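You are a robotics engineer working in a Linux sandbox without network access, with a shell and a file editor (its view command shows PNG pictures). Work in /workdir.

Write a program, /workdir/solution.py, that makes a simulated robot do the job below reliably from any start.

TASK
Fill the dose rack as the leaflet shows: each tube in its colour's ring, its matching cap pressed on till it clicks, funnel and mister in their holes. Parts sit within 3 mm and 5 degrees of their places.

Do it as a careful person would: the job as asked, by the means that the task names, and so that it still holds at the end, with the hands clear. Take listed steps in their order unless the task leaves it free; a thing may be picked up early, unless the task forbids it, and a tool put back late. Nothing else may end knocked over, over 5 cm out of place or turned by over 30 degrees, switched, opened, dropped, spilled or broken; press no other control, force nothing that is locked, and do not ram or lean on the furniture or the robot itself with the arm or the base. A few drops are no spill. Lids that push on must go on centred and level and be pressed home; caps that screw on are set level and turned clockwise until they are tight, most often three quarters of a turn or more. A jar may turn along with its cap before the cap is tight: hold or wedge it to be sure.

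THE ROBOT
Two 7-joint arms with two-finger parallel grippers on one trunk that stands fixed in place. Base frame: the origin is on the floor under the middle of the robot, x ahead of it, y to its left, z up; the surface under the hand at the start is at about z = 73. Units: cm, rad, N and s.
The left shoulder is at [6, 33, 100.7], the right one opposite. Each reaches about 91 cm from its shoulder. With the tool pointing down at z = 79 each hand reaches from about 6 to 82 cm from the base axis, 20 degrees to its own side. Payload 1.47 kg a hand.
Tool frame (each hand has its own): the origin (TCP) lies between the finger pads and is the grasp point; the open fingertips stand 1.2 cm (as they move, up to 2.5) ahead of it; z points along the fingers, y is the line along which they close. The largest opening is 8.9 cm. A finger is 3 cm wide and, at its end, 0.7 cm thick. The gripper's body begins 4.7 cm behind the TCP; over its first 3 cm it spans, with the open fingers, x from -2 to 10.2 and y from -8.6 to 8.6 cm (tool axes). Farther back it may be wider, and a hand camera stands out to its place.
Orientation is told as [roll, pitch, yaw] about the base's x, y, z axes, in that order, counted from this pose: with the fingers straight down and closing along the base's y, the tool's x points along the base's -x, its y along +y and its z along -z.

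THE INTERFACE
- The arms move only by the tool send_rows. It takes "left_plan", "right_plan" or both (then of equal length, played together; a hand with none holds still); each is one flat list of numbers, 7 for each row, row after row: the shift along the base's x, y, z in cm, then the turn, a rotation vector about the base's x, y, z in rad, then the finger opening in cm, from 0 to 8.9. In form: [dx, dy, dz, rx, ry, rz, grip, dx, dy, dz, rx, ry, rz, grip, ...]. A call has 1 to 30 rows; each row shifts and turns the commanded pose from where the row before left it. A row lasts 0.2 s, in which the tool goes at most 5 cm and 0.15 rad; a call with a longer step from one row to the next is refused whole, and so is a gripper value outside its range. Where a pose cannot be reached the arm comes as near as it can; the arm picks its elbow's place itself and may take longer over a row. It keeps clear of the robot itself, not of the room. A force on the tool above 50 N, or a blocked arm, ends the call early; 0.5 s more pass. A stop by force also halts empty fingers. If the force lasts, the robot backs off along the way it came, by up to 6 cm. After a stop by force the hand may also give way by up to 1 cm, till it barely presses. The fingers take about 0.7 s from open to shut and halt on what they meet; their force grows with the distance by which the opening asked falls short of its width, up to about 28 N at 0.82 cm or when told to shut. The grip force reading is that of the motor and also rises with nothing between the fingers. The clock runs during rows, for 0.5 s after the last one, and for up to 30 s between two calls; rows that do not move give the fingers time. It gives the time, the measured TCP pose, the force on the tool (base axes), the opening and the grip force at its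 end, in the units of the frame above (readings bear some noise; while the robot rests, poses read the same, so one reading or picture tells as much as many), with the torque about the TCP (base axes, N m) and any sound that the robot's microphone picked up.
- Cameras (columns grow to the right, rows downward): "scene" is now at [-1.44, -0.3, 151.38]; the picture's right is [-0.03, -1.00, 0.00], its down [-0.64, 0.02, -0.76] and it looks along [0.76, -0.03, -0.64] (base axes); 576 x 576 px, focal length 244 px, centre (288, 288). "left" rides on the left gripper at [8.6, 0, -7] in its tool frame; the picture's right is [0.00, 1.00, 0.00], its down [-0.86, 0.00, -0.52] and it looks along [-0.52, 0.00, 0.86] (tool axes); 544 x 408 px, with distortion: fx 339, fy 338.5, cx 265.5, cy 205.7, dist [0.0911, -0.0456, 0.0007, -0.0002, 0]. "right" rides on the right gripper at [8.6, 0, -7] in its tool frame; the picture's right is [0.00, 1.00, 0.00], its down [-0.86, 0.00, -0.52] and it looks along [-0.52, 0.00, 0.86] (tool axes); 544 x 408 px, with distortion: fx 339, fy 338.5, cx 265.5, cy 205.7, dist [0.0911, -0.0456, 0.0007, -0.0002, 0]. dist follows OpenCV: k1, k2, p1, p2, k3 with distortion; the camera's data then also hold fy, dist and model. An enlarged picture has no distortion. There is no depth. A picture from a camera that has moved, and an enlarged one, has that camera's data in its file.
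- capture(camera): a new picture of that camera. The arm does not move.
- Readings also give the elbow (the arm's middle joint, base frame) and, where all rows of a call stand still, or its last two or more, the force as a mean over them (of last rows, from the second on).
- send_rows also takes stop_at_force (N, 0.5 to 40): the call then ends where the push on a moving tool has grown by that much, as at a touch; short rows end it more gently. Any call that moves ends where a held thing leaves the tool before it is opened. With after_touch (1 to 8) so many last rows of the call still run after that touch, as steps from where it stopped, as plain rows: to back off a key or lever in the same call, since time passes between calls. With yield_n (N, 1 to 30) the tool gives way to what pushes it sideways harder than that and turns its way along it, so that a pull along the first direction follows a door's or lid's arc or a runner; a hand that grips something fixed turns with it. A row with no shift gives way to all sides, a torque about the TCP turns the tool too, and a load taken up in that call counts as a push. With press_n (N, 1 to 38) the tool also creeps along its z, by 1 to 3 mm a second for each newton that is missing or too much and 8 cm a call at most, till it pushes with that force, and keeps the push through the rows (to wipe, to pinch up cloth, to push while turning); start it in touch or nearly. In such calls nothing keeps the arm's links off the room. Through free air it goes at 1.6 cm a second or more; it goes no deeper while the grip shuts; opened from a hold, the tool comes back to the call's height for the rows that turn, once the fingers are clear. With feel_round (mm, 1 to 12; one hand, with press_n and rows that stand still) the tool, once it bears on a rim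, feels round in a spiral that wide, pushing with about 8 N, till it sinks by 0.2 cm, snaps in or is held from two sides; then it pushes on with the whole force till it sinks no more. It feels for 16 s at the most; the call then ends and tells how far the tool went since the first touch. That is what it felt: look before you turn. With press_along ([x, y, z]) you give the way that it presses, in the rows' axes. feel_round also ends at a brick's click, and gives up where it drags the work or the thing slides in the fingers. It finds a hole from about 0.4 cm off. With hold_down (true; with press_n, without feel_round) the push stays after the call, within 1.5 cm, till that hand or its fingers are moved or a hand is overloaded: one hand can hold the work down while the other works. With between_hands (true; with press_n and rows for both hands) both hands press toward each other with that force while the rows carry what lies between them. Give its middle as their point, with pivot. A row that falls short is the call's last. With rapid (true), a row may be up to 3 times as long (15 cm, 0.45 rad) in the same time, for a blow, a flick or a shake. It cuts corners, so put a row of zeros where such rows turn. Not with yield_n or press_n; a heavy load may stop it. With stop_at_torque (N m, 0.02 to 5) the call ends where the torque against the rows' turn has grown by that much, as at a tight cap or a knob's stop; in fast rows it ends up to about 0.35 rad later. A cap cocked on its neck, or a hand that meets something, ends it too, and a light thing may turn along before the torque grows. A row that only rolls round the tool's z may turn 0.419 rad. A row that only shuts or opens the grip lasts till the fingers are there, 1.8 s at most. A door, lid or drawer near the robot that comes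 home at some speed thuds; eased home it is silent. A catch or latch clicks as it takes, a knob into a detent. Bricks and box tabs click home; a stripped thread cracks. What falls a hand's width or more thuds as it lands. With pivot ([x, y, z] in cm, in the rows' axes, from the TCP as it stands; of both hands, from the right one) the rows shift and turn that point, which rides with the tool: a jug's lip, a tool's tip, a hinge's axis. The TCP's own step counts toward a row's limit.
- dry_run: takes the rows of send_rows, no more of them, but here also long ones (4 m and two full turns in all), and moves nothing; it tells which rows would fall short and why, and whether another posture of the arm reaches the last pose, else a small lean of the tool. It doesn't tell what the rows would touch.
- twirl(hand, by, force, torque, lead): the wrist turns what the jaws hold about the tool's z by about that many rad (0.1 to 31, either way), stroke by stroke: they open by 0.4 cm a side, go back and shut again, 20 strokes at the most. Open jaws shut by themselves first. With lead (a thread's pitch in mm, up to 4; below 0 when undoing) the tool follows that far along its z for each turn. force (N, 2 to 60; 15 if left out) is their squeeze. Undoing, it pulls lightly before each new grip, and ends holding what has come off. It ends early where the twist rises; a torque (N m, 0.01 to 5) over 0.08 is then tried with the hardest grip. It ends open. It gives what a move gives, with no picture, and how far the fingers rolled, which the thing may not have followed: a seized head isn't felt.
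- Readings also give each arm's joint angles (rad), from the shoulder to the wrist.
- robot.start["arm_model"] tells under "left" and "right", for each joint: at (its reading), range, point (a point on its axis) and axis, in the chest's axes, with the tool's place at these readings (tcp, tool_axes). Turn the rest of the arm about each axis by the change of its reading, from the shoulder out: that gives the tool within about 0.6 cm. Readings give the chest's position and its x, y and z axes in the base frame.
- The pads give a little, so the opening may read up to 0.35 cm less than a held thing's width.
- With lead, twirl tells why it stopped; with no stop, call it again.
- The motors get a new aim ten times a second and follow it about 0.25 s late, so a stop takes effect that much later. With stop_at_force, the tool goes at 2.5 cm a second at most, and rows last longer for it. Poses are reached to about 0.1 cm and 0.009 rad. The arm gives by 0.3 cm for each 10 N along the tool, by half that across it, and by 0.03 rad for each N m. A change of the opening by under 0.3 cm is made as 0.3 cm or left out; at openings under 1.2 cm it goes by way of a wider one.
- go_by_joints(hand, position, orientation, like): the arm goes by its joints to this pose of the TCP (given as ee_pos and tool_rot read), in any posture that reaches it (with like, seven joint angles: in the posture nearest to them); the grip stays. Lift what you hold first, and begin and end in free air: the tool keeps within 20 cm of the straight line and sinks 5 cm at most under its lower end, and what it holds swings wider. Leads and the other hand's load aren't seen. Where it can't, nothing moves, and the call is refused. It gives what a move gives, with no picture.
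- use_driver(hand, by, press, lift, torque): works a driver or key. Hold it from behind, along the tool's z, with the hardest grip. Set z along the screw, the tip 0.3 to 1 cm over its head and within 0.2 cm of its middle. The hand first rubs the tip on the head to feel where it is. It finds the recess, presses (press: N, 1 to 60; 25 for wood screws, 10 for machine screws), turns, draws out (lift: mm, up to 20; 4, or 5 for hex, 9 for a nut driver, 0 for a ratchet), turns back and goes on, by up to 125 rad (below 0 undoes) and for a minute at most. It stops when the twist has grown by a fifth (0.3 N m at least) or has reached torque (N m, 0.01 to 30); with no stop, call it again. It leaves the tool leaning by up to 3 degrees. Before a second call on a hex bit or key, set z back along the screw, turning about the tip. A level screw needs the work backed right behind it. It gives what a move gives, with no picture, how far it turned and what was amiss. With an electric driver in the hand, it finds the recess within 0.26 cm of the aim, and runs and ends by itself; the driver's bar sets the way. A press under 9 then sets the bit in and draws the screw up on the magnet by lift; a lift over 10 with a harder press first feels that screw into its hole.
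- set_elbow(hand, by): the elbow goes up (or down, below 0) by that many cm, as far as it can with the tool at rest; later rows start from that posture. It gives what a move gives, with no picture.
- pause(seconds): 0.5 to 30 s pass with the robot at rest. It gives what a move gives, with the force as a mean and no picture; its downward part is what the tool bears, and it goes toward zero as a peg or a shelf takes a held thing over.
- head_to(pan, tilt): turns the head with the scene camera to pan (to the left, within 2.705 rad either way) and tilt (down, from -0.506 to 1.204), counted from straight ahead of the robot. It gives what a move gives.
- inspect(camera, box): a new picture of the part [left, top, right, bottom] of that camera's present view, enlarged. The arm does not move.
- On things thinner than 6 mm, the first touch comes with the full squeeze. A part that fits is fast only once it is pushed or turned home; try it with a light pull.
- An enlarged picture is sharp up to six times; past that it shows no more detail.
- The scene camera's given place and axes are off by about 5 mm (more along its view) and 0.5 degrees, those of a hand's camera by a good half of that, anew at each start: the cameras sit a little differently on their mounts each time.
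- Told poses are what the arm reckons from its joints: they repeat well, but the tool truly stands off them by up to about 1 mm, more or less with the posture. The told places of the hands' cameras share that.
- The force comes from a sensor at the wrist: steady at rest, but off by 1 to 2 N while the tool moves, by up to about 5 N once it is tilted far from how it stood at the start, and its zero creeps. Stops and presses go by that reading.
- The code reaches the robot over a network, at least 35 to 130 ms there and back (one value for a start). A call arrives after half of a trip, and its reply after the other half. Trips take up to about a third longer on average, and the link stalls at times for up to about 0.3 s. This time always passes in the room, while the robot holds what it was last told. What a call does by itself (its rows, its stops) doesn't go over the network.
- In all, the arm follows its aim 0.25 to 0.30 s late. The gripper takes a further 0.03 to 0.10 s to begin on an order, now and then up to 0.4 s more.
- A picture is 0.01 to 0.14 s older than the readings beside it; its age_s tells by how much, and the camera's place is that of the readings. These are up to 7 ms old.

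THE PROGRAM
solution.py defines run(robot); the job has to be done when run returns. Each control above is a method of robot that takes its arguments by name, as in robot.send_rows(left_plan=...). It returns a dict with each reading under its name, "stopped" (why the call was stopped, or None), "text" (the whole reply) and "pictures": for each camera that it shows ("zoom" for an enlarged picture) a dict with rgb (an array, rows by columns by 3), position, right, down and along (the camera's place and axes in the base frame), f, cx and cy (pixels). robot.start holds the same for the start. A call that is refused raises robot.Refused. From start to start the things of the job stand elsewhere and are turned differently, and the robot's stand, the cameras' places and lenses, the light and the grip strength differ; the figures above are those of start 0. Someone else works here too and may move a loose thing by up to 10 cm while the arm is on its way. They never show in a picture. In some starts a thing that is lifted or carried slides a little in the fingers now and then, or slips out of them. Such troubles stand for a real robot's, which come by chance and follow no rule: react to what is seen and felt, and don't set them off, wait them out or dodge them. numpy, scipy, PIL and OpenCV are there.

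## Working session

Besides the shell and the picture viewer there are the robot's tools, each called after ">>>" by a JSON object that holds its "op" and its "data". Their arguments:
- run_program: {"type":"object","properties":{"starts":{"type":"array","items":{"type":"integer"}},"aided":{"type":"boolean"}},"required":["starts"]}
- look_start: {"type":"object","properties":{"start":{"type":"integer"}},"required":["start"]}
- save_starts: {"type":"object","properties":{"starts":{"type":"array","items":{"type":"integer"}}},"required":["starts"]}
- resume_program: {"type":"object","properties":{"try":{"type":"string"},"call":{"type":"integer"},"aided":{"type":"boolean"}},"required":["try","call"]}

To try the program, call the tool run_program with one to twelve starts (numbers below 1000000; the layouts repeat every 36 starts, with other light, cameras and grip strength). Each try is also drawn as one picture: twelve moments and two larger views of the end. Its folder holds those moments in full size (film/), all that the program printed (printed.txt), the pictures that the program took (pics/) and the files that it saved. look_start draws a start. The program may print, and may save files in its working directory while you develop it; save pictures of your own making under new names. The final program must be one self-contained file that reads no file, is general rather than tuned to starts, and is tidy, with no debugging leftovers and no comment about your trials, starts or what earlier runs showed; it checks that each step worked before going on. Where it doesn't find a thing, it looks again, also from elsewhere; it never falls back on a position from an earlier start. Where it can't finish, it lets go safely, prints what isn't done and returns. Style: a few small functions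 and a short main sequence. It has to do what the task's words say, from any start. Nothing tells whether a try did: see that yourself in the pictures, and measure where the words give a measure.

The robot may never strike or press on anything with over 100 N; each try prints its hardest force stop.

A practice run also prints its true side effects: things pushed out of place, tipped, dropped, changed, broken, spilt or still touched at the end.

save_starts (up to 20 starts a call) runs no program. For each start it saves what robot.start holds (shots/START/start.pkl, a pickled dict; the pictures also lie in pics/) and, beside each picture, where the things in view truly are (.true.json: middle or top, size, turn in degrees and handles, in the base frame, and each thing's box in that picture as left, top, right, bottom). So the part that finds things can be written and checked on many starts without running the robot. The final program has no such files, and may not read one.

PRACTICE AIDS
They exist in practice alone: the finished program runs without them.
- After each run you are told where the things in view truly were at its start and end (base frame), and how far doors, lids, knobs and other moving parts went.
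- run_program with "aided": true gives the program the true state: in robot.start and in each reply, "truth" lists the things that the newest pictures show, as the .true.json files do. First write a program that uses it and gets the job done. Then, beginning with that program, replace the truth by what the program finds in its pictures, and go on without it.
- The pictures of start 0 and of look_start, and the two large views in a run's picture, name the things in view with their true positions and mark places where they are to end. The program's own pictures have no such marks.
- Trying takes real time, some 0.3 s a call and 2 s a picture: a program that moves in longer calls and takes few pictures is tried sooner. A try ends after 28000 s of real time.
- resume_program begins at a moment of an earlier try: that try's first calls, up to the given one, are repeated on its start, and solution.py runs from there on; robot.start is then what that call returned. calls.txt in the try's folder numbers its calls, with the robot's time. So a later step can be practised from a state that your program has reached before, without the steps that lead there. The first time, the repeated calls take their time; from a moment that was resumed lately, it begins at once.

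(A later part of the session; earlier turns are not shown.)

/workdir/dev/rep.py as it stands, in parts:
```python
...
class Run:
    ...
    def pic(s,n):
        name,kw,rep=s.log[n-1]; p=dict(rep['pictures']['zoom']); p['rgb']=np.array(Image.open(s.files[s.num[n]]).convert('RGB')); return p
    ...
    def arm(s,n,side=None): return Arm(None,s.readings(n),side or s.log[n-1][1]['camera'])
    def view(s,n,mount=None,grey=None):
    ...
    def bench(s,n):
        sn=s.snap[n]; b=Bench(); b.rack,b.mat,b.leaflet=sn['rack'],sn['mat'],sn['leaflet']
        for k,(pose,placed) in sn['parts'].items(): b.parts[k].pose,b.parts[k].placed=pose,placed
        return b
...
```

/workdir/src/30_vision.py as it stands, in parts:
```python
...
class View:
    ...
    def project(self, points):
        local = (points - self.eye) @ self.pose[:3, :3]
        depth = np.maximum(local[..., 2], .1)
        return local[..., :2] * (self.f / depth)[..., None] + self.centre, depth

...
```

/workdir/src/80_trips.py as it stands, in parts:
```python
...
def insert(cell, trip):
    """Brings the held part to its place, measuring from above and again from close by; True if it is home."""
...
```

```bash
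cd /workdir; cat src/40_arms.py; cat src/60_plan.py
```

```text
# ---------------------------------------------------------------- arms

def tool_frame(position, lean, yaw):
    """The tool turned by yaw from the fingers-down pose, then leant by a rotation vector."""
    return frame(position, turn(lean) @ turn(np.multiply.outer(yaw, UP)) @ FINGERS_DOWN)


def lean_and_yaw(pose):
    lean = swing(-UP, pose[:3, 2])
    y = turn(-lean) @ pose[:3, 1]
    return lean, np.arctan2(-y[0], y[1])


def fingertip(opening):
    """How far the fingertips stand ahead of the TCP."""
    return np.interp(opening, [2.2, 3.6, 4.6, 5.5, 7, 8.9], [2.5, 2.44, 2.35, 2.2, 1.9, 1.25])


def finger_points(opening, tip, step):
    inner = opening / 2
    finger = np.vstack([box_points((-1.55, 1.55), (inner, inner + .7), (tip - 4.2, tip), step),
                        box_points((-.85, .85), (inner + .7, inner + 1.4), (tip - 4.2, tip - .85), step),
                        box_points((-2, 2), (inner, inner + 1.8), (tip - 6, tip - 4.2), step),
                        box_points((-1, 1), (inner + 1.8, inner + 3.4), (tip - 7.5, tip - 5.6), step),
                        box_points((-1, 1), (inner + 3.4, inner + 5), (tip - 9, tip - 7.2), step)])
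    return np.vstack([finger, finger * [1, -1, 1]])


def gripper_points(opening, tip):
    return np.vstack([finger_points(opening, tip, 1.7),
                      box_points((-2.2, 2.2), (-5.2, 5.2), (-4.7, -4.7), 2.3),
                      box_points((-3.9, 3.9), (-5.2, 5.2), (-16, -7.7), 2.9),
                      box_points((-5.7, -3.9), (-1.7, 1.7), (-11.7, -7.9), 1.9),
                      box_points((7.5, 11.2), (-1.4, 1.4), (-10, -6.5), 1.9),
                      [[5.5, 0, -10.5]], circle(4.6, -20, 10), circle(4.6, -25, 10)])


def raised(tools, points, level):
    """Tool poses drawn up, where need be, till none of the tool's points is below a level."""
    short = np.maximum(level - apply(tools, points)[..., 2].min(-1), 0)
    return shifted(tools, np.multiply.outer(short, UP))


class Arm:
    """One arm, moved in straight lines with the wrist kept off its end stop."""

    def __init__(self, robot, readings, side):
        self.robot, self.readings, self.side = robot, readings, side
        self.sign = 1 if side == "left" else -1
        self.shoulder = SHOULDER * [1, self.sign, 1]
        self.grip = min(self.opening, WIDE)
        self.load, self.sounds = np.empty((0, 3)), ""

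    @property
    def pose(self):
        angles = self.readings[self.side + "_tool_rot"]
        rotation = Rotation.from_euler("xyz", angles).as_matrix() @ FINGERS_DOWN
        return frame(self.readings[self.side + "_ee_pos"], rotation)

    @property
    def opening(self):
        return self.readings[self.side + "_opening"]

    @property
    def force(self):
        return np.array(self.readings[self.side + "_ft_force"])

    @property
    def points(self):
        """The gripper and its load, in the tool's frame."""
        width = max(self.opening, self.grip)
        return np.vstack([gripper_points(width, fingertip(min(width, self.grip or width))), self.load])

    def is_at(self, pose, tolerance):
        return np.linalg.norm((pose - self.pose)[:3, 3]) < tolerance

    def posture(self, poses):
        """With the elbow up: the wrist's place, the forearm's way, the wrist's bend and its roll."""
        x, y, z, tcp = np.moveaxis(poses[..., :3, :], -1, 0)
        hub = tcp - 24.7 * z
        forearm = (hub - self.shoulder) * [1, 1, 0]
        for _ in range(3):
            outward = unit(np.cross(np.cross(z, forearm), z))
            wrist = hub - 7.6 * outward
            away = wrist - self.shoulder
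            span = np.linalg.norm(away, axis=-1, keepdims=True)
            dip = np.arccos(np.clip((span ** 2 + 35.1 ** 2 - 29.8 ** 2) / (70.2 * span), -1, 1)) + .22
            forearm = unit(away) * np.cos(dip) + unit(np.cross(away, np.cross(away, UP))) * np.sin(dip)
        roll = np.arctan2(np.sum(outward * y, -1), np.sum(outward * x, -1))
        return wrist, forearm, angle_between(forearm, z) * np.sign(np.sum(outward * unit(away), -1)), roll

    def strain(self, poses):
        """How awkward poses are for this arm; infinite where they are out of its range."""
        wrist, _, bend, roll = self.posture(poses)
        span = np.linalg.norm(wrist - self.shoulder, axis=-1)
        lean = angle_between(poses[..., :3, 2], -UP)
        shares = np.array([(span - 59) / 5.5, (42 - span) / 12, (.7 - bend) / .45, (bend - 1.7) / .7,
                           (abs(roll) - 1.9) / .8, lean / MOST_LEAN, (30 - wrist[..., 0]) / 14])
        return np.where(shares.max(0) > 1, np.inf, np.sum(np.maximum(shares, 0) ** 2, 0))

    def bearing(self, pose):
        away = pose[:3, 3] - self.shoulder
        return np.arctan2(away[1], away[0])

    def wound_yaw(self, pose, roll):
        """The yaw of a pose, counted on from the middle of the wrist's range."""
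        rough = self.bearing(pose) + np.pi + roll
        return rough + wrap(lean_and_yaw(pose)[1] - rough)

    def path(self, goals, speed=4, start=None):
        """A pose for each row on the way through the goals, each leg eased in and out."""
        joint = self.sign * self.readings[self.side + "_joint angles"][6]
        corners = [(self.pose, joint)] if start is None else [(start, self.posture(start)[3])]
        for goal in goals:
            last, roll = corners[-1]
            same_way = np.allclose(goal[:3, :3], last[:3, :3], atol=.15)
            corners.append((goal, roll if same_way else self.posture(goal)[3]))
        corners = np.array([[*pose[:3, 3], *lean_and_yaw(pose)[0], self.wound_yaw(pose, roll)]
                            for pose, roll in corners])
        rows = [corners[:1]]
        for a, b in zip(corners, corners[1:]):
            angle = np.linalg.norm((b - a)[3:6]) * 1.15 + abs(b[6] - a[6])
            count = int(max(np.linalg.norm((b - a)[:3]) / speed, angle / .145) + .999)
            strides = np.r_[.5, np.ones(count - 1), .5, 0] if count > 1 else np.ones(count)
            rows.append(a + np.outer(np.cumsum(strides) / strides.sum(), b - a))
        rows = np.vstack(rows)
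        return tool_frame(rows[:, :3], rows[:, 3:6], rows[:, 6])

    def rows(self, path):
        turns = Rotation.from_matrix(path[1:, :3, :3] @ np.swapaxes(path[:-1, :3, :3], 1, 2)).as_rotvec()
        return np.column_stack([np.diff(path[:, :3, 3], axis=0), turns, np.full(len(turns), self.grip)])

    def can_follow(self, goals):
        path = self.path(goals)
        rows = self.rows(path[np.linspace(0, len(path) - 1, min(len(path), 31)).round().astype(int)])
        try:
            reply = self.robot.dry_run(**{self.side + "_plan": rows.ravel().tolist()})
        except self.robot.Refused:
            return False
        return "fall short" not in reply["text"]

    def send(self, rows, **options):
        reply = self.robot.send_rows(**{self.side + "_plan": np.ravel(rows).tolist()}, **options)
        self.readings.update(reply)
        self.sounds += " ".join(line for line in reply["text"].splitlines() if line.startswith("heard"))
        return reply

    def follow(self, path, **options):
        """Goes along the poses, passing by any that lie just out of reach; False if it had to stop."""
        while len(path) > 1:
            try:
                reply = self.send(self.rows(path[:31]), **options)
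            except self.robot.Refused:
                return False
            short = re.search(r"out of reach.*?row (\d+)", reply["text"])
            path = path[min(int(short[1]) if short else 30, len(path) - 1):]
            if reply["stopped"] or short and not self.is_at(path[0], 4):
                return False
            if short:
                path = np.concatenate([self.path(path[1:2])[:-1], path[1:]])
        return True

    def move(self, *goals, speed=4, **options):
        return self.follow(self.path(goals, speed), **options)

        self.grip = opening
        self.send([0, 0, 0, 0, 0, 0, opening])

    def unwind(self):
        """At the parking place: brings the elbow back up if it has wandered round the shoulder."""
        *joints, roll = self.readings[self.side + "_joint angles"]
        if abs(joints - PARK_JOINTS).max() > .6:
            with suppress(self.robot.Refused):
                self.readings.update(self.robot.go_by_joints(
                    hand=self.side, position=self.readings[self.side + "_ee_pos"],
                    orientation=self.readings[self.side + "_tool_rot"], like=[*PARK_JOINTS.tolist(), roll]))

    def park_pose(self):
        place = frame(PARK * [1, self.sign, 1])
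        roll = np.clip(self.sign * self.readings[self.side + "_joint angles"][6], -1.5, 1.5)
        return tool_frame(place[:3, 3], np.zeros(3), self.bearing(place) + np.pi + roll)


# ---------------------------------------------------------------- planning

class Space:
    """Height maps of the bench, widened by ever larger margins."""
    CELL, CORNER, MARGINS = .25, np.array([-10, -100]), (.25, .6, 1.2)

    def __init__(self, bench, *without):
        x, y = np.meshgrid(np.arange(520), np.arange(800), indexing="ij", sparse=True)
        x, y = x * self.CELL + self.CORNER[0], y * self.CELL + self.CORNER[1]
        places = np.stack(np.broadcast_arrays(x, y, TABLE), -1)
        ground = TABLE + MAT_THICKNESS * (margin_within(MAT, bench.mat, places) > -.3)
        things = np.where((x > 100) | (y < -84), 130, np.where(abs(y) > 70, TABLE + 6, 0)).astype(np.float32)
        points = np.vstack([*bench.clouds(*without), apply(bench.mat, MAT_STUDS)])
        np.maximum.at(things, self.cells(points), points[:, 2])
        self.maps = []
        for margin in self.MARGINS:
            disc = cv2.getStructuringElement(cv2.MORPH_ELLIPSE, (int(margin / self.CELL) * 2 + 3,) * 2)
            self.maps.append(np.maximum(cv2.dilate(things, disc) + .7 * margin, ground + .15 + .1 * margin))

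    def cells(self, points):
        cells = np.clip(((points[..., :2] - self.CORNER) / self.CELL + .5).astype(int), 0, [519, 799])
        return cells[..., 0], cells[..., 1]

    def cramp(self, arm, poses, points):
        """What it costs that the tool's points or the wrist come near things; infinite where they may touch."""
        wrist, forearm = (v[:, None] for v in arm.posture(poses)[:2])
        belly = np.vstack([circle(3.5, -4.5, 6), circle(5.5, -1, 6)])
        points = np.hstack([apply(poses, points), *(wrist - back * forearm + belly for back in (0, 7, 14))])
        cells = self.cells(points)
        return np.array([np.inf, 2.5, .7, 0])[sum((points[..., 2] > heights[cells]).all(1) for heights in self.maps)]


def grips_of(part):
    """Tool poses in a part's frame that hold it well between the pads, and what speaks against each."""
    radius, low, high = part.band
    tip = fingertip(2 * radius)
    pitches = np.radians([0, *np.outer(GRIP_PITCHES, [1, -1]).ravel(), 180])
    fallen_cap = part.is_cap and part.pose[2, 2] < .8
    heights = steps(low - 1.3, high + 1.3, .28 if fallen_cap else .8)
    pitch, height, bite = grid(pitches, heights, [-.3, .2, .8, 1.5]).T
    rotation = turn(np.outer(pitch, [0, 1, 0])) @ FINGERS_DOWN
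    grips = frame(np.outer(height, UP) + rotation[..., 2] * (bite - tip)[:, None], rotation)
    inverse = np.linalg.inv(grips)
    x, _, z = np.moveaxis(apply(inverse, np.outer(np.arange(low + .05, high, .1), UP)), -1, 0)
    contact = .1 * np.sum((abs(x) < 1.4) & (z < tip - .1) & (z > tip - 4), 1)
    depth = -apply(inverse, part.shape.hull)[..., 2].min(1)
    good = (contact > .75) & (depth < 3.5)
    cost = 1.5 * (1 - np.minimum(contact / min(high - low, 2.4), 1)) + .25 * np.maximum(depth, 0)
    return grips[good], cost[good]


def aimed(pose, grip, like):
    """The tool's pose for a grip on a part at a pose, spun about the part's axis to be most like another."""
    tools = pose @ spins(720) @ grip
    return tools[np.argmax(np.sum(tools[:, :3, :3] * like[:3, :3], (1, 2)))]


def holds(space, arm, part, pose, grips, play):
    """For each grip on a part at a pose: the least cost of any spin, and the tool's pose for it."""
    tools = pose @ spins(48) @ grips[:, None]
    slant = abs(tools[..., 2, 1])
    costs = arm.strain(tools) + arm.strain(shifted(tools, 8 * UP)) / 2 + 15 * slant ** 2
    costs[(slant > .42) | (costs > costs.min(1, keepdims=True) + 9)] = np.inf
    within = np.isfinite(costs)
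    points = gripper_points(2 * part.band[0] + play, fingertip(2 * part.band[0]))
    if within.any():
        costs[within] += np.concatenate([space.cramp(arm, some, points) for some in chunks(tools[within])])
    best = np.arange(len(grips)), np.argmin(costs, 1)
    return costs[best], tools[best]


def viewpoints(space, arm, target, distance, count):
    """Tool poses that aim the hand's camera down at a point, from different sides."""
    leans = grid(steps(-.6, .6, .2), steps(-.6, .6, .2), [0])
    tools = tool_frame(np.zeros(3), leans[:, None], np.arange(24) * np.pi / 12).reshape(-1, 4, 4)
    tools = shifted(tools, target - rotate(tools, [HAND_CAMERA + distance * HAND_SIGHT])[:, 0])
    sights = rotate(tools, [HAND_SIGHT])[:, 0]
    costs = 3 * arm.strain(tools) + 3 * angle_between(sights, -UP) ** 2
    points = gripper_points(WIDE, fingertip(WIDE))
    costs[(space.cramp(arm, tools, points) > 0) | (apply(tools, points)[..., 2].min(1) < OVER_ALL)] = np.inf
    for _ in range(count):
        best = np.argmin(costs)
        if costs[best] < np.inf:
            yield tools[best]
        costs += (2 * np.exp(-(angle_between(sights, sights[best]) / .5) ** 2)
                  + 2 * np.exp(-(angle_between(tools[:, :3, 1], tools[best, :3, 1]) / 1.2) ** 2))


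def spare_spots(bench, part):
    """A few roomy flat places in front of both arms, the best first."""
    spots = grid(np.arange(32, 60, 1.5), np.arange(-30, 31, 1.5), [TABLE])
    others = np.vstack([cloud[::5] for cloud in bench.clouds(part)])
    room = cKDTree(others[:, :2]).query(spots[:, :2])[0]
    flat = abs(margin_within(MAT, bench.mat, spots)) > 5.5
    worth = np.minimum(room, 15) - .12 * abs(spots[:, 1]) - .15 * abs(spots[:, 0] - 41) - 99 * ~flat
    for _ in range(3):
        spot = spots[np.argmax(worth)]
        yield np.array([*spot[:2], bench.level(spot)])
        worth -= 50 * (np.linalg.norm(spots - spot, axis=1) < 9)


@dataclass
class Trip:
    cost: float
    arm: Arm
    part: Part
    grip: np.ndarray        # the tool in the part's frame
    take: np.ndarray        # the tool when it grips
    leave: np.ndarray       # the tool when it lets go
    stop: np.ndarray        # the part then; None if that is its place in the rack
    rolls: bool = False     # whether the fingertips only roll it along


class Planner:
    """Finds the trips that bring one part to its place: straight, or by way of a spare spot."""

    def __init__(self, bench, arms, part, without=()):
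        self.bench, self.arms, self.part = bench, arms, part
        self.space = Space(bench, part, *without)
        self.grips, self.grip_costs = grips_of(part)

    def takes(self):
        """For each arm that can get at the part: its grips, their costs and the tool's poses.

        Grips that have failed count against their like, and two failures call for the widest margin.
        """
        result, space = [], copy(self.space)
        failures = [tool for centre, tool in self.part.failures if np.linalg.norm(centre - self.part.centre) < 2]
        if len(failures) > 1:
            space.maps = [space.maps[-1]] * len(space.maps)
        for arm in self.arms:
            costs, tools = holds(space, arm, self.part, self.part.pose, self.grips, GRASP_PLAY)
            for failed in failures:
                costs += 2 * (np.sum(tools[:, :3, :3] * failed[:3, :3], (1, 2)) > 2.9)
            good = np.isfinite(costs)
            if good.any():
                result.append((arm, self.grips[good], (costs + self.grip_costs)[good], tools[good]))
        return result

    def leaves(self, arm, stop, grips):
        if stop is not None:
            return holds(self.space, arm, self.part, stop, grips, GRASP_PLAY)
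        costs, tools = holds(self.space, arm, self.part, self.bench.seat(self.part), grips, RELEASE_PLAY)
        camera = apply(grips, [HAND_CAMERA])[:, 0]
        blind = np.maximum(1 - np.hypot(camera[:, 0], camera[:, 1]) / 6.5, 0)
        askew = angle_between(grips[:, :3, 2], -UP) ** 2 * (12 if self.part.is_cap else 1)
        return costs + 14 * blind + askew, tools

    def stops(self, spot):
        """The rack and the poses at a spare spot, each with the cost of the trips still needed from there.

        An upturned part is first let go on its side, just clear of the table.
        """
        if self.part.is_upturned:
            return [(None, 99)] + [(shifted(rest, spot + height * UP), 10 * height)
                                   for rest in self.part.rests(np.pi / 2, 12) for height in (.3, .6, .9)]
        stops = [None] + [shifted(rest, spot) for tilt in self.part.tilts for rest in self.part.rests(tilt, 12)]
        costs = np.array([np.concatenate([self.leaves(arm, stop, self.grips)[0] + self.grip_costs / 2
                                          for arm in self.arms]) for stop in stops])
        legs = np.min(costs[:, None] + costs, -1) + 2.5
        remaining = np.r_[0, np.full(len(stops) - 1, np.inf)]
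        for _ in range(3):
            remaining = np.minimum(remaining, np.min(legs + remaining, 1))
        return list(zip(stops, np.minimum(remaining, 99)))

    def trips(self, takes, stops):
        """All first trips."""
        trips = []
        for arm, grips, costs, tools in takes:
            for stop, rest in stops:
                more, leaves = self.leaves(arm, stop, grips)
                trips += [Trip(cost, arm, self.part, *poses, stop)
                          for cost, *poses in zip(costs + more + rest, grips, tools, leaves)]
        return trips

    def best(self, takes=None):
        takes = takes or self.takes()
        trip = cheapest(self.trips(takes, [(None, 0)]), 5)
        for spot in spare_spots(self.bench, self.part):
            if takes and not trip:
                trip = cheapest(self.trips(takes, self.stops(spot)), 99)
        return trip

    def aside(self):
        takes, spot = self.takes(), next(spare_spots(self.bench, self.part))
        return cheapest(self.trips(takes, self.stops(spot)[1:])) if takes else None


def cheapest(trips, limit=np.inf):
    """The cheapest trip below a limit whose poses the robot itself finds within reach."""
    refused = []
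    for trip in sorted((trip for trip in trips if trip.cost < limit), key=lambda trip: trip.cost):
        turns = np.array([trip.take, trip.leave])[:, :3, :3]
        if len(refused) < 12 and not any(arm is trip.arm and np.allclose(turns, other, atol=.1)
                                         for arm, other in refused):
            lifted = shifted(np.array([trip.take, trip.leave]), 8 * UP)
            if trip.arm.can_follow([lifted[0], trip.take, *lifted, trip.leave]):
                return trip
            refused.append((trip.arm, turns))
    return None


def clearing_trip(bench, arms, part):
    """A trip that takes a loose thing out of the way to a part."""
    loose = [other for other in bench.known() if other is not part and not other.placed and other.trips < MOST_TRIPS]
    loose.sort(key=lambda other: np.linalg.norm(other.centre - part.centre))
    for group in [[other] for other in loose[:5]] + [loose[:count] for count in (2, 3, 4, 6, 18)]:
        if Planner(bench, arms, part, group).best():
            trip = next(filter(None, (Planner(bench, arms, other).aside() for other in group)), None)
            if trip:
                return trip
    return None


def rolling_way(bench, arms, part):
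    """The way in which a lying part is free to roll to where it can be gripped, or None."""
    others = cKDTree(np.vstack(bench.clouds(part)))
    ways = [sense * unit(np.cross(UP, part.pose[:3, 2])) for sense in (1, -1) if abs(part.pose[2, 2]) < .5]
    for length in (1.5, 3, 4.5, 6):
        ways = [way for way in ways if others.query(part.cloud + length * way)[0].min() > .4]
        for way in ways:
            if Planner(bench, arms, replace(part, pose=shifted(part.pose, length * way)), [part]).best():
                return way
    return None


def rolling_trip(bench, arms, part):
    """A stroke of the shut fingertips over a part that lies too hemmed in to be gripped."""
    way = rolling_way(bench, arms, part)
    if way is None:
        return None
    radius, low, high = part.band
    height, lean, yaw = grid(steps(low + .5, high - .5, 1), steps(-.9, .9, .1), [0, np.pi]).T
    takes = tool_frame(np.zeros(3), np.outer(lean, way), yaw + np.arctan2(way[1], way[0]))
    tops = apply(part.pose, np.outer(height, UP)) + (radius + .8) * UP
    takes = shifted(takes, tops - fingertip(0) * takes[:, :3, 2])
    leaves, stop = shifted(takes, STROKE * way), shifted(part.pose, STROKE / 2 * way)
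    space, trips = Space(bench, part), []
    for arm in arms:
        costs = sum(arm.strain(tools) + space.cramp(arm, tools, gripper_points(0, fingertip(0)))
                    for tools in (takes, leaves)) + .5 * abs(height - part.shape.middle[2])
        trips += [Trip(cost, arm, part, np.linalg.inv(part.pose) @ take, take, leave, stop, True)
                  for cost, take, leave in zip(costs, takes, leaves)]
    return cheapest(trips)


def next_trip(bench, arms, stages):
    """The listed order holds unless a later part of the same stage is much easier to get."""
    for parts in map(bench.pending, stages):
        trips = []
        for part in sorted(parts, key=lambda part: margin_within(RACK, bench.rack, part.centre) < 0):
            trips += filter(None, [Planner(bench, arms, part).best()])
            if trips and trips[-1].cost < 9:
                break
        trip = min(trips, key=lambda trip: trip.cost, default=None)
        for helping_trip in (clearing_trip, rolling_trip):
            trip = trip or next(filter(None, (helping_trip(bench, arms, part) for part in parts)), None)
        if trip:
            return trip
    return None
```

```bash
cd /workdir; grep -n -B8 -A6 "pop" runs/010_start10/log.txt | cut -c1-210; cat > /tmp/t.py <<'E'
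exec(open('/workdir/dev/rep.py').read())
R=Run('027_start1028')
for n in range(186,192):
    nm,kw,rep=R.log[n-1]
    print(n,rep['time'],rep['right_ee_pos'],rep['right_tool_rot'],rep['right_ft_force'],rep['right_opening'],rep['right_joint angles'],rep['right_elbow'])
print(np.reshape(R.log[189][1]['right_plan'],(-1,7))); print([l for l in R.log[189][2]['text'].splitlines() if not l.startswith(('left','right','chest'))])
b=R.bench(185); print(R.arm(189,'right').pose, b.parts['purple cap'].pose)
ims=[]
for n in (174,195):
    v=R.view(n); x,y=v.project(np.array([57,8,80.]))[0].astype(int); ims.append(cv2.resize((np.clip(v.rgb[y-130:y+200,x-170:x+220]/1.8,0,1)*255).astype(np.uint8),(482,408)))
ims.insert(1,R.pic(185)['rgb'][:408])
Image.fromarray(np.hstack([cv2.resize(i,(int(i.shape[1]*408/i.shape[0]),408)) for i in ims])).save('mine/m.png')
E
python /tmp/t.py
```

```text
425-[502 t927 r1381]   seat [ 44.6  -14.77  83.12] tilt0.2 az164 held [ 44.86 -11.57  86.89] tilt0.6 az93
426-[503 t928 r1383]    send l {}  [45.38, -11.39, 89.71] F [0.5, -0.1, 0.1] o 3.87 ['left hand out of reach, approached as far as the arm can: row 1 (row 1: joint 1 at its end (1 is at the shoulder); short by 
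427-[504 t929 r1384]    send l {'stop_at_force': 4}  [45.35, -11.39, 89.59] F [0.3, -0.1, 0.2] o 3.87 ['left hand out of reach, approached as far as the arm can: row 2 (row 2: joint 1 at its end (1 is at the sh
428-[505 t947 r1421]    send l {'press_n': 8, 'feel_round': 4}  [45.39, -11.67, 87.24] F [-1.2, -0.4, 5.5] o 3.87 ['left hand out of reach, approached as far as the arm can: row 8 (row 8: joint 1 at its end (1 
429-[505 t947 r1421]   INSERT False gap 1.21 [ 45.02 -11.86  84.32] tilt0.6 az158
430-[506 t947 r1421]    dry left hand would fall short: row 1, 2, 3 (row 1: joint 1 at its end (1 is at the shoulder); short by 1.8 cm and 0.0 rad; another posture of the arm reaches the last pose)
431-[507 t948 r1423]    send l {}  [45.46, -11.6, 87.41] F [0.1, -0.8, 0.0] o 3.87 ['left hand out of reach, approached as far as the arm can: row 1 (row 1: joint 1 at its end (1 is at the shoulder); short by 2
432-[508 t948 r1424]   grip True [-0.18 -0.02  3.23] tilt170.0 az180 0.52 | [ 0.15 -0.02  3.  ] tilt164.8 az179 0.67 |
433:[509 t951 r1430]    send l {}  [48.4, 25.2, 78.47] F [0.6, -0.3, 0.2] o 3.87 ['heard: pop', 'stops so far: 1, the hardest at 177 N']
434-[510 t953 r1433]    send l {'stop_at_force': 3} STOP [48.43, 25.25, 77.0] F [0.5, -0.5, 0.7] o 3.87 ['stops so far: 1, the hardest at 177 N']
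435-[511 t954 r1434]    send l {}  [48.43, 25.25, 77.0] F [0.6, -0.2, 0.3] o 5.17 ['stops so far: 1, the hardest at 177 N']
436-[511 t954 r1434]   set down [47.8  25.37 74.  ] tilt0.0 az0
437-[512 t959 r1438]    send l {}  [31.95, 54.07, 101.95] F [0.4, -0.2, 0.2] o 5.17 ['stops so far: 1, the hardest at 177 N']
438-[515 t959 r1440]   rack s [ 50.45 -11.74  77.71] tilt0.3 az1 0.92
439-[516 t959 r1442] TRIP purple cap left c3.2 beta-0 grip[0.   0.   2.93] from [47.8  25.37 74.  ] tilt0.0 az0 stop None
186 380.2 [59.45, 13.85, 86.36] [-0.002, 0.174, -1.834] [0.2, -0.2, 0.8] 3.87 [0.757, 0.859, -0.112, 1.117, 0.216, 1.038, -0.716] [25.02, -15.9, 115.89]
187 382.5 [59.63, 13.98, 86.35] [0.005, 0.185, -1.833] [-2.8, -2.5, 16.2] 3.87 [0.756, 0.855, -0.108, 1.126, 0.218, 1.018, -0.721] [25.01, -15.9, 116.01]
188 384.7 [59.71, 14.11, 86.23] [0.007, 0.195, -1.831] [-6.1, -5.3, 26.9] 3.87 [0.752, 0.857, -0.103, 1.131, 0.222, 1.004, -0.726] [25.0, -15.9, 115.91]
189 386.6 [59.71, 14.09, 86.24] [0.002, 0.195, -1.831] [0.2, -0.2, 0.2] 4.64 [0.747, 0.855, -0.098, 1.131, 0.22, 1.007, -0.726] [25.1, -16.02, 116.01]
190 391.7 [31.7, -54.19, 99.43] [-0.005, -0.023, -3.095] [0.1, 0.0, -0.1] 4.64 [0.103, -0.606, -0.644, 2.388, -0.368, 1.302, -0.387] [-6.9, -37.49, 127.21]
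191 393.3 [32.05, -54.0, 102.09] [0.002, 0.0, 2.852] [0.3, 0.0, -0.1] 4.64 [0.021, -0.597, -0.553, 2.337, -0.311, 1.339, -0.089] [-6.71, -36.0, 127.4]
[[ 0.    0.    3.36  0.    0.    0.    4.68]
 [-0.73 -1.79  0.33 -0.    0.01 -0.03  4.68]
 [-1.46 -3.58  0.65 -0.01  0.01 -0.07  4.68]
 [-1.46 -3.58  0.65 -0.01  0.01 -0.07  4.68]
 [-1.46 -3.58  0.65 -0.01  0.01 -0.07  4.68]
 [-1.46 -3.58  0.65 -0.01  0.01 -0.07  4.68]
 [-1.46 -3.58  0.65 -0.01  0.01 -0.07  4.68]
 [-1.46 -3.58  0.65 -0.01  0.01 -0.07  4.68]
 [-1.46 -3.58  0.65 -0.01  0.01 -0.07  4.68]
 [-1.46 -3.58  0.65 -0.01  0.01 -0.07  4.68]
 [-1.46 -3.58  0.65 -0.01  0.01 -0.07  4.68]
 [-1.46 -3.58  0.65 -0.01  0.01 -0.07  4.68]
 [-1.46 -3.58  0.65 -0.01  0.01 -0.07  4.68]
 [-1.46 -3.58  0.65 -0.01  0.01 -0.07  4.68]
 [-1.46 -3.58  0.65 -0.01  0.01 -0.07  4.68]
 [-1.46 -3.58  0.65 -0.01  0.01 -0.07  4.68]
 [-1.46 -3.58  0.65 -0.01  0.01 -0.07  4.68]
 [-1.46 -3.58  0.65 -0.01  0.   -0.07  4.68]
 [-1.46 -3.58  0.65 -0.01  0.   -0.07  4.68]
 [-1.46 -3.58  0.65 -0.01  0.   -0.07  4.68]
 [-0.73 -1.79  0.33 -0.    0.   -0.03  4.68]
 [ 0.    0.    0.    0.    0.    0.    4.68]]
['time: 391.7', 'head pan, tilt: [0.0, 0.871]', 'heard: pop']
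[[ 0.25  0.97  0.05 59.71]
 [ 0.95 -0.26  0.19 14.09]
 [ 0.19  0.   -0.98 86.24]
 [ 0.    0.    0.    1.  ]] [[ 1.   -0.   -0.   59.56]
 [ 0.    1.    0.    8.38]
 [ 0.   -0.    1.   83.04]
 [ 0.    0.    0.    1.  ]]
```

View /workdir/mine/m.png

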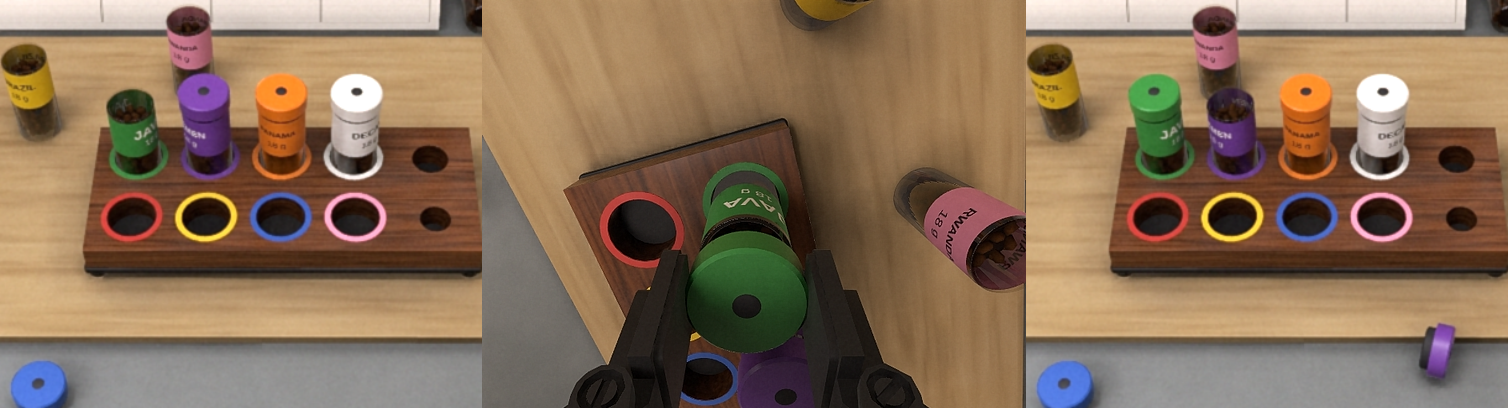

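```bash
cd /workdir && cat src/00_head.py && cat src/40_arms.py
```

```text
"""Fills the dose rack in the leaflet's order: tubes, caps, mister and funnel.

Things are found by fitting their outlines to pictures. Each trip of a hand is planned from a
fresh survey. A part that no grip can take straight to its place is set down and gripped anew.
Lengths are in cm, angles in rad, forces in N; poses are 4 x 4 matrices in the base frame.
"""
import re
from contextlib import suppress
from copy import copy
from dataclasses import dataclass, field, replace

import cv2
import numpy as np
from scipy.optimize import least_squares
from scipy.spatial import cKDTree
from scipy.spatial.transform import Rotation

UP = np.array([0., 0, 1])
TABLE, MAT_THICKNESS = 73., 1.
OVER_LOOSE, OVER_ALL = 83.5, 87.

FINGERS_DOWN = np.diag([-1., 1, -1])
SHOULDER = np.array([6, 33, 100.7])
PARK, PARK_JOINTS = np.array([32., 54, 102]), np.array([-.67, -.5, 0, 2.35, 0, 1.28])
WIDE, MOST_LEAN = 8.9, .98
GRASP_PLAY, RELEASE_PLAY, STROKE = 1.3, .8, 3.
GRIP_PITCHES = (10, 20, 30, 40, 50, 65, 75, 90, 105, 115, 130, 140, 150)    # degrees off a part's axis
MOST_TRIPS = 10

# Each search: where the hands look, ahead of the mat's middle and to their side, and the matches it accepts.
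SEARCHES = [([(3, 24)], (.66, .58)), ([(-25, 18), (-3, 50), (12, 28), (0, 4)], (.5, .33))]
HAND_CAMERA = np.array([8.6, 0, -7])
HAND_SIGHT = np.array([-.518, 0, .855])
MOUNT_SPREAD = {"scene": [.5, .5, 1, .009, .009, .009], "left": [.3, .3, .3, .005, .005, .005],
                "right": [.3, .3, .3, .005, .005, .005], "rack": [9, 9, 9, 1, 1, 1]}
ARM_WOBBLE = .05
MOST_MISFIT = 6    # pixels; beyond that the rack has moved between pictures

BACK_ROW = ("white", "orange", "purple", "green")
FRONT_ROW = ("pink", "blue", "yellow", "red")
STAGES = [[f"{colour} {kind}" for colour in row]
          for row in (BACK_ROW, FRONT_ROW) for kind in ("tube", "cap")] + [["mister"], ["funnel"]]

# The rack's frame lies in the middle of its top face, with x toward the back row.
RACK_HEIGHT, HOLE_DEPTH = 3.5, 2.2
RINGS = {colour: (x, -5.5 + 5.7 * i)
         for x, row in ((3, BACK_ROW), (-3, FRONT_ROW)) for i, colour in enumerate(row)}
PLAIN_HOLES = {"mister": (-3.2, -11.6, 1.19), "funnel": (2.8, -11.6, 1.44)}

# Hue, its tolerance, least and most saturation, least and most brightness (the table has 1).
PAINTS = {
    "red": (3, 7, .5, 1, .5, 9), "orange": (23, 4, .56, 1, .85, 9),
    "yellow": (46, 5, .56, 1, .6, 9), "green": (116, 20, .33, 1, .35, 9),
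    "blue": (224, 12, .35, 1, .4, 9), "purple": (278, 16, .33, 1, .35, 9),
    "pink": (346, 10, .26, .52, .65, 9), "white": (0, 180, 0, .2, .95, 9),
    "amber": (22, 5, .4, 1, .35, 1.3), "black": (0, 180, 0, .45, 0, .6),
    "beans": (0, 180, 0, 1, 0, .55), "plug": (0, 180, 0, 1, 0, .55), "glass": (0, 180, 0, 1, 0, 9),
    "metal": (0, 180, 0, .3, .3, 9),
    "mirror": (0, 180, 0, .5, .3, 9), "walnut": (19, 5, .42, .75, .4, 1.1),
    "mat": (33, 4, .33, .55, .6, 9), "paper": (0, 180, 0, .2, 1.25, 9),
}
HAND_SHADE, GLOW = .4, (1.11, 1, .86)


# ---------------------------------------------------------------- arms

def tool_frame(position, lean, yaw):
    """The tool turned by yaw from the fingers-down pose, then leant by a rotation vector."""
    return frame(position, turn(lean) @ turn(np.multiply.outer(yaw, UP)) @ FINGERS_DOWN)


def lean_and_yaw(pose):
    lean = swing(-UP, pose[:3, 2])
    y = turn(-lean) @ pose[:3, 1]
    return lean, np.arctan2(-y[0], y[1])


def fingertip(opening):
    """How far the fingertips stand ahead of the TCP."""
    return np.interp(opening, [2.2, 3.6, 4.6, 5.5, 7, 8.9], [2.5, 2.44, 2.35, 2.2, 1.9, 1.25])


def finger_points(opening, tip, step):
    inner = opening / 2
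    finger = np.vstack([box_points((-1.55, 1.55), (inner, inner + .7), (tip - 4.2, tip), step),
                        box_points((-.85, .85), (inner + .7, inner + 1.4), (tip - 4.2, tip - .85), step),
                        box_points((-2, 2), (inner, inner + 1.8), (tip - 6, tip - 4.2), step),
                        box_points((-1, 1), (inner + 1.8, inner + 3.4), (tip - 7.5, tip - 5.6), step),
                        box_points((-1, 1), (inner + 3.4, inner + 5), (tip - 9, tip - 7.2), step)])
    return np.vstack([finger, finger * [1, -1, 1]])


def gripper_points(opening, tip):
    return np.vstack([finger_points(opening, tip, 1.7),
                      box_points((-2.2, 2.2), (-5.2, 5.2), (-4.7, -4.7), 2.3),
                      box_points((-3.9, 3.9), (-5.2, 5.2), (-16, -7.7), 2.9),
                      box_points((-5.7, -3.9), (-1.7, 1.7), (-11.7, -7.9), 1.9),
                      box_points((7.5, 11.2), (-1.4, 1.4), (-10, -6.5), 1.9),
                      [[5.5, 0, -10.5]], circle(4.6, -20, 10), circle(4.6, -25, 10)])


def raised(tools, points, level):
    """Tool poses drawn up, where need be, till none of the tool's points is below a level."""
    short = np.maximum(level - apply(tools, points)[..., 2].min(-1), 0)
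    return shifted(tools, np.multiply.outer(short, UP))


class Arm:
    """One arm, moved in straight lines with the wrist kept off its end stop."""

    def __init__(self, robot, readings, side):
        self.robot, self.readings, self.side = robot, readings, side
        self.sign = 1 if side == "left" else -1
        self.shoulder = SHOULDER * [1, self.sign, 1]
        self.grip = min(self.opening, WIDE)
        self.load, self.sounds = np.empty((0, 3)), ""

    @property
    def pose(self):
        angles = self.readings[self.side + "_tool_rot"]
        rotation = Rotation.from_euler("xyz", angles).as_matrix() @ FINGERS_DOWN
        return frame(self.readings[self.side + "_ee_pos"], rotation)

    @property
    def opening(self):
        return self.readings[self.side + "_opening"]

    @property
    def force(self):
        return np.array(self.readings[self.side + "_ft_force"])

    @property
    def points(self):
        """The gripper and its load, in the tool's frame."""
        width = max(self.opening, self.grip)
        return np.vstack([gripper_points(width, fingertip(min(width, self.grip or width))), self.load])

    def is_at(self, pose, tolerance):
        return np.linalg.norm((pose - self.pose)[:3, 3]) < tolerance

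    def posture(self, poses):
        """With the elbow up: the wrist's place, the forearm's way, the wrist's bend and its roll."""
        x, y, z, tcp = np.moveaxis(poses[..., :3, :], -1, 0)
        hub = tcp - 24.7 * z
        forearm = (hub - self.shoulder) * [1, 1, 0]
        for _ in range(3):
            outward = unit(np.cross(np.cross(z, forearm), z))
            wrist = hub - 7.6 * outward
            away = wrist - self.shoulder
            span = np.linalg.norm(away, axis=-1, keepdims=True)
            dip = np.arccos(np.clip((span ** 2 + 35.1 ** 2 - 29.8 ** 2) / (70.2 * span), -1, 1)) + .22
            forearm = unit(away) * np.cos(dip) + unit(np.cross(away, np.cross(away, UP))) * np.sin(dip)
        roll = np.arctan2(np.sum(outward * y, -1), np.sum(outward * x, -1))
        return wrist, forearm, angle_between(forearm, z) * np.sign(np.sum(outward * unit(away), -1)), roll

    def strain(self, poses):
        """How awkward poses are for this arm; infinite where they are out of its range."""
        wrist, _, bend, roll = self.posture(poses)
        span = np.linalg.norm(wrist - self.shoulder, axis=-1)
        lean = angle_between(poses[..., :3, 2], -UP)
        shares = np.array([(span - 59) / 5.5, (42 - span) / 12, (.7 - bend) / .45, (bend - 1.7) / .7,
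                           (abs(roll) - 1.9) / .8, lean / MOST_LEAN, (30 - wrist[..., 0]) / 14])
        return np.where(shares.max(0) > 1, np.inf, np.sum(np.maximum(shares, 0) ** 2, 0))

    def bearing(self, pose):
        away = pose[:3, 3] - self.shoulder
        return np.arctan2(away[1], away[0])

    def wound_yaw(self, pose, roll):
        """The yaw of a pose, counted on from the middle of the wrist's range."""
        rough = self.bearing(pose) + np.pi + roll
        return rough + wrap(lean_and_yaw(pose)[1] - rough)

    def path(self, goals, speed=4, start=None):
        """A pose for each row on the way through the goals, each leg eased in and out."""
        joint = self.sign * self.readings[self.side + "_joint angles"][6]
        corners = [(self.pose, joint)] if start is None else [(start, self.posture(start)[3])]
        for goal in goals:
            last, roll = corners[-1]
            same_way = np.allclose(goal[:3, :3], last[:3, :3], atol=.15)
            corners.append((goal, roll if same_way else self.posture(goal)[3]))
        corners = np.array([[*pose[:3, 3], *lean_and_yaw(pose)[0], self.wound_yaw(pose, roll)]
                            for pose, roll in corners])
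        rows = [corners[:1]]
        for a, b in zip(corners, corners[1:]):
            angle = np.linalg.norm((b - a)[3:6]) * 1.15 + abs(b[6] - a[6])
            count = int(max(np.linalg.norm((b - a)[:3]) / speed, angle / .145) + .999)
            strides = np.r_[.5, np.ones(count - 1), .5, 0] if count > 1 else np.ones(count)
            rows.append(a + np.outer(np.cumsum(strides) / strides.sum(), b - a))
        rows = np.vstack(rows)
        return tool_frame(rows[:, :3], rows[:, 3:6], rows[:, 6])

    def rows(self, path):
        turns = Rotation.from_matrix(path[1:, :3, :3] @ np.swapaxes(path[:-1, :3, :3], 1, 2)).as_rotvec()
        return np.column_stack([np.diff(path[:, :3, 3], axis=0), turns, np.full(len(turns), self.grip)])

    def can_follow(self, goals):
        path = self.path(goals)
        rows = self.rows(path[np.linspace(0, len(path) - 1, min(len(path), 31)).round().astype(int)])
        try:
            reply = self.robot.dry_run(**{self.side + "_plan": rows.ravel().tolist()})
        except self.robot.Refused:
            return False
        return "fall short" not in reply["text"]

    def send(self, rows, **options):
        reply = self.robot.send_rows(**{self.side + "_plan": np.ravel(rows).tolist()}, **options)
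        self.readings.update(reply)
        self.sounds += " ".join(line for line in reply["text"].splitlines() if line.startswith("heard"))
        return reply

    def follow(self, path, **options):
        """Goes along the poses, passing by any that lie just out of reach; False if it had to stop."""
        while len(path) > 1:
            try:
                reply = self.send(self.rows(path[:31]), **options)
            except self.robot.Refused:
                return False
            short = re.search(r"out of reach.*?row (\d+)", reply["text"])
            path = path[min(int(short[1]) if short else 30, len(path) - 1):]
            if reply["stopped"] or short and not self.is_at(path[0], 4):
                return False
            if short:
                path = np.concatenate([self.path(path[1:2])[:-1], path[1:]])
        return True

    def move(self, *goals, speed=4, **options):
        return self.follow(self.path(goals, speed), **options)

        self.grip = opening
        self.send([0, 0, 0, 0, 0, 0, opening])

    def unwind(self):
        """At the parking place: brings the elbow back up if it has wandered round the shoulder."""
        *joints, roll = self.readings[self.side + "_joint angles"]
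        if abs(joints - PARK_JOINTS).max() > .6:
            with suppress(self.robot.Refused):
                self.readings.update(self.robot.go_by_joints(
                    hand=self.side, position=self.readings[self.side + "_ee_pos"],
                    orientation=self.readings[self.side + "_tool_rot"], like=[*PARK_JOINTS.tolist(), roll]))

    def park_pose(self):
        place = frame(PARK * [1, self.sign, 1])
        roll = np.clip(self.sign * self.readings[self.side + "_joint angles"][6], -1.5, 1.5)
        return tool_frame(place[:3, 3], np.zeros(3), self.bearing(place) + np.pi + roll)
```

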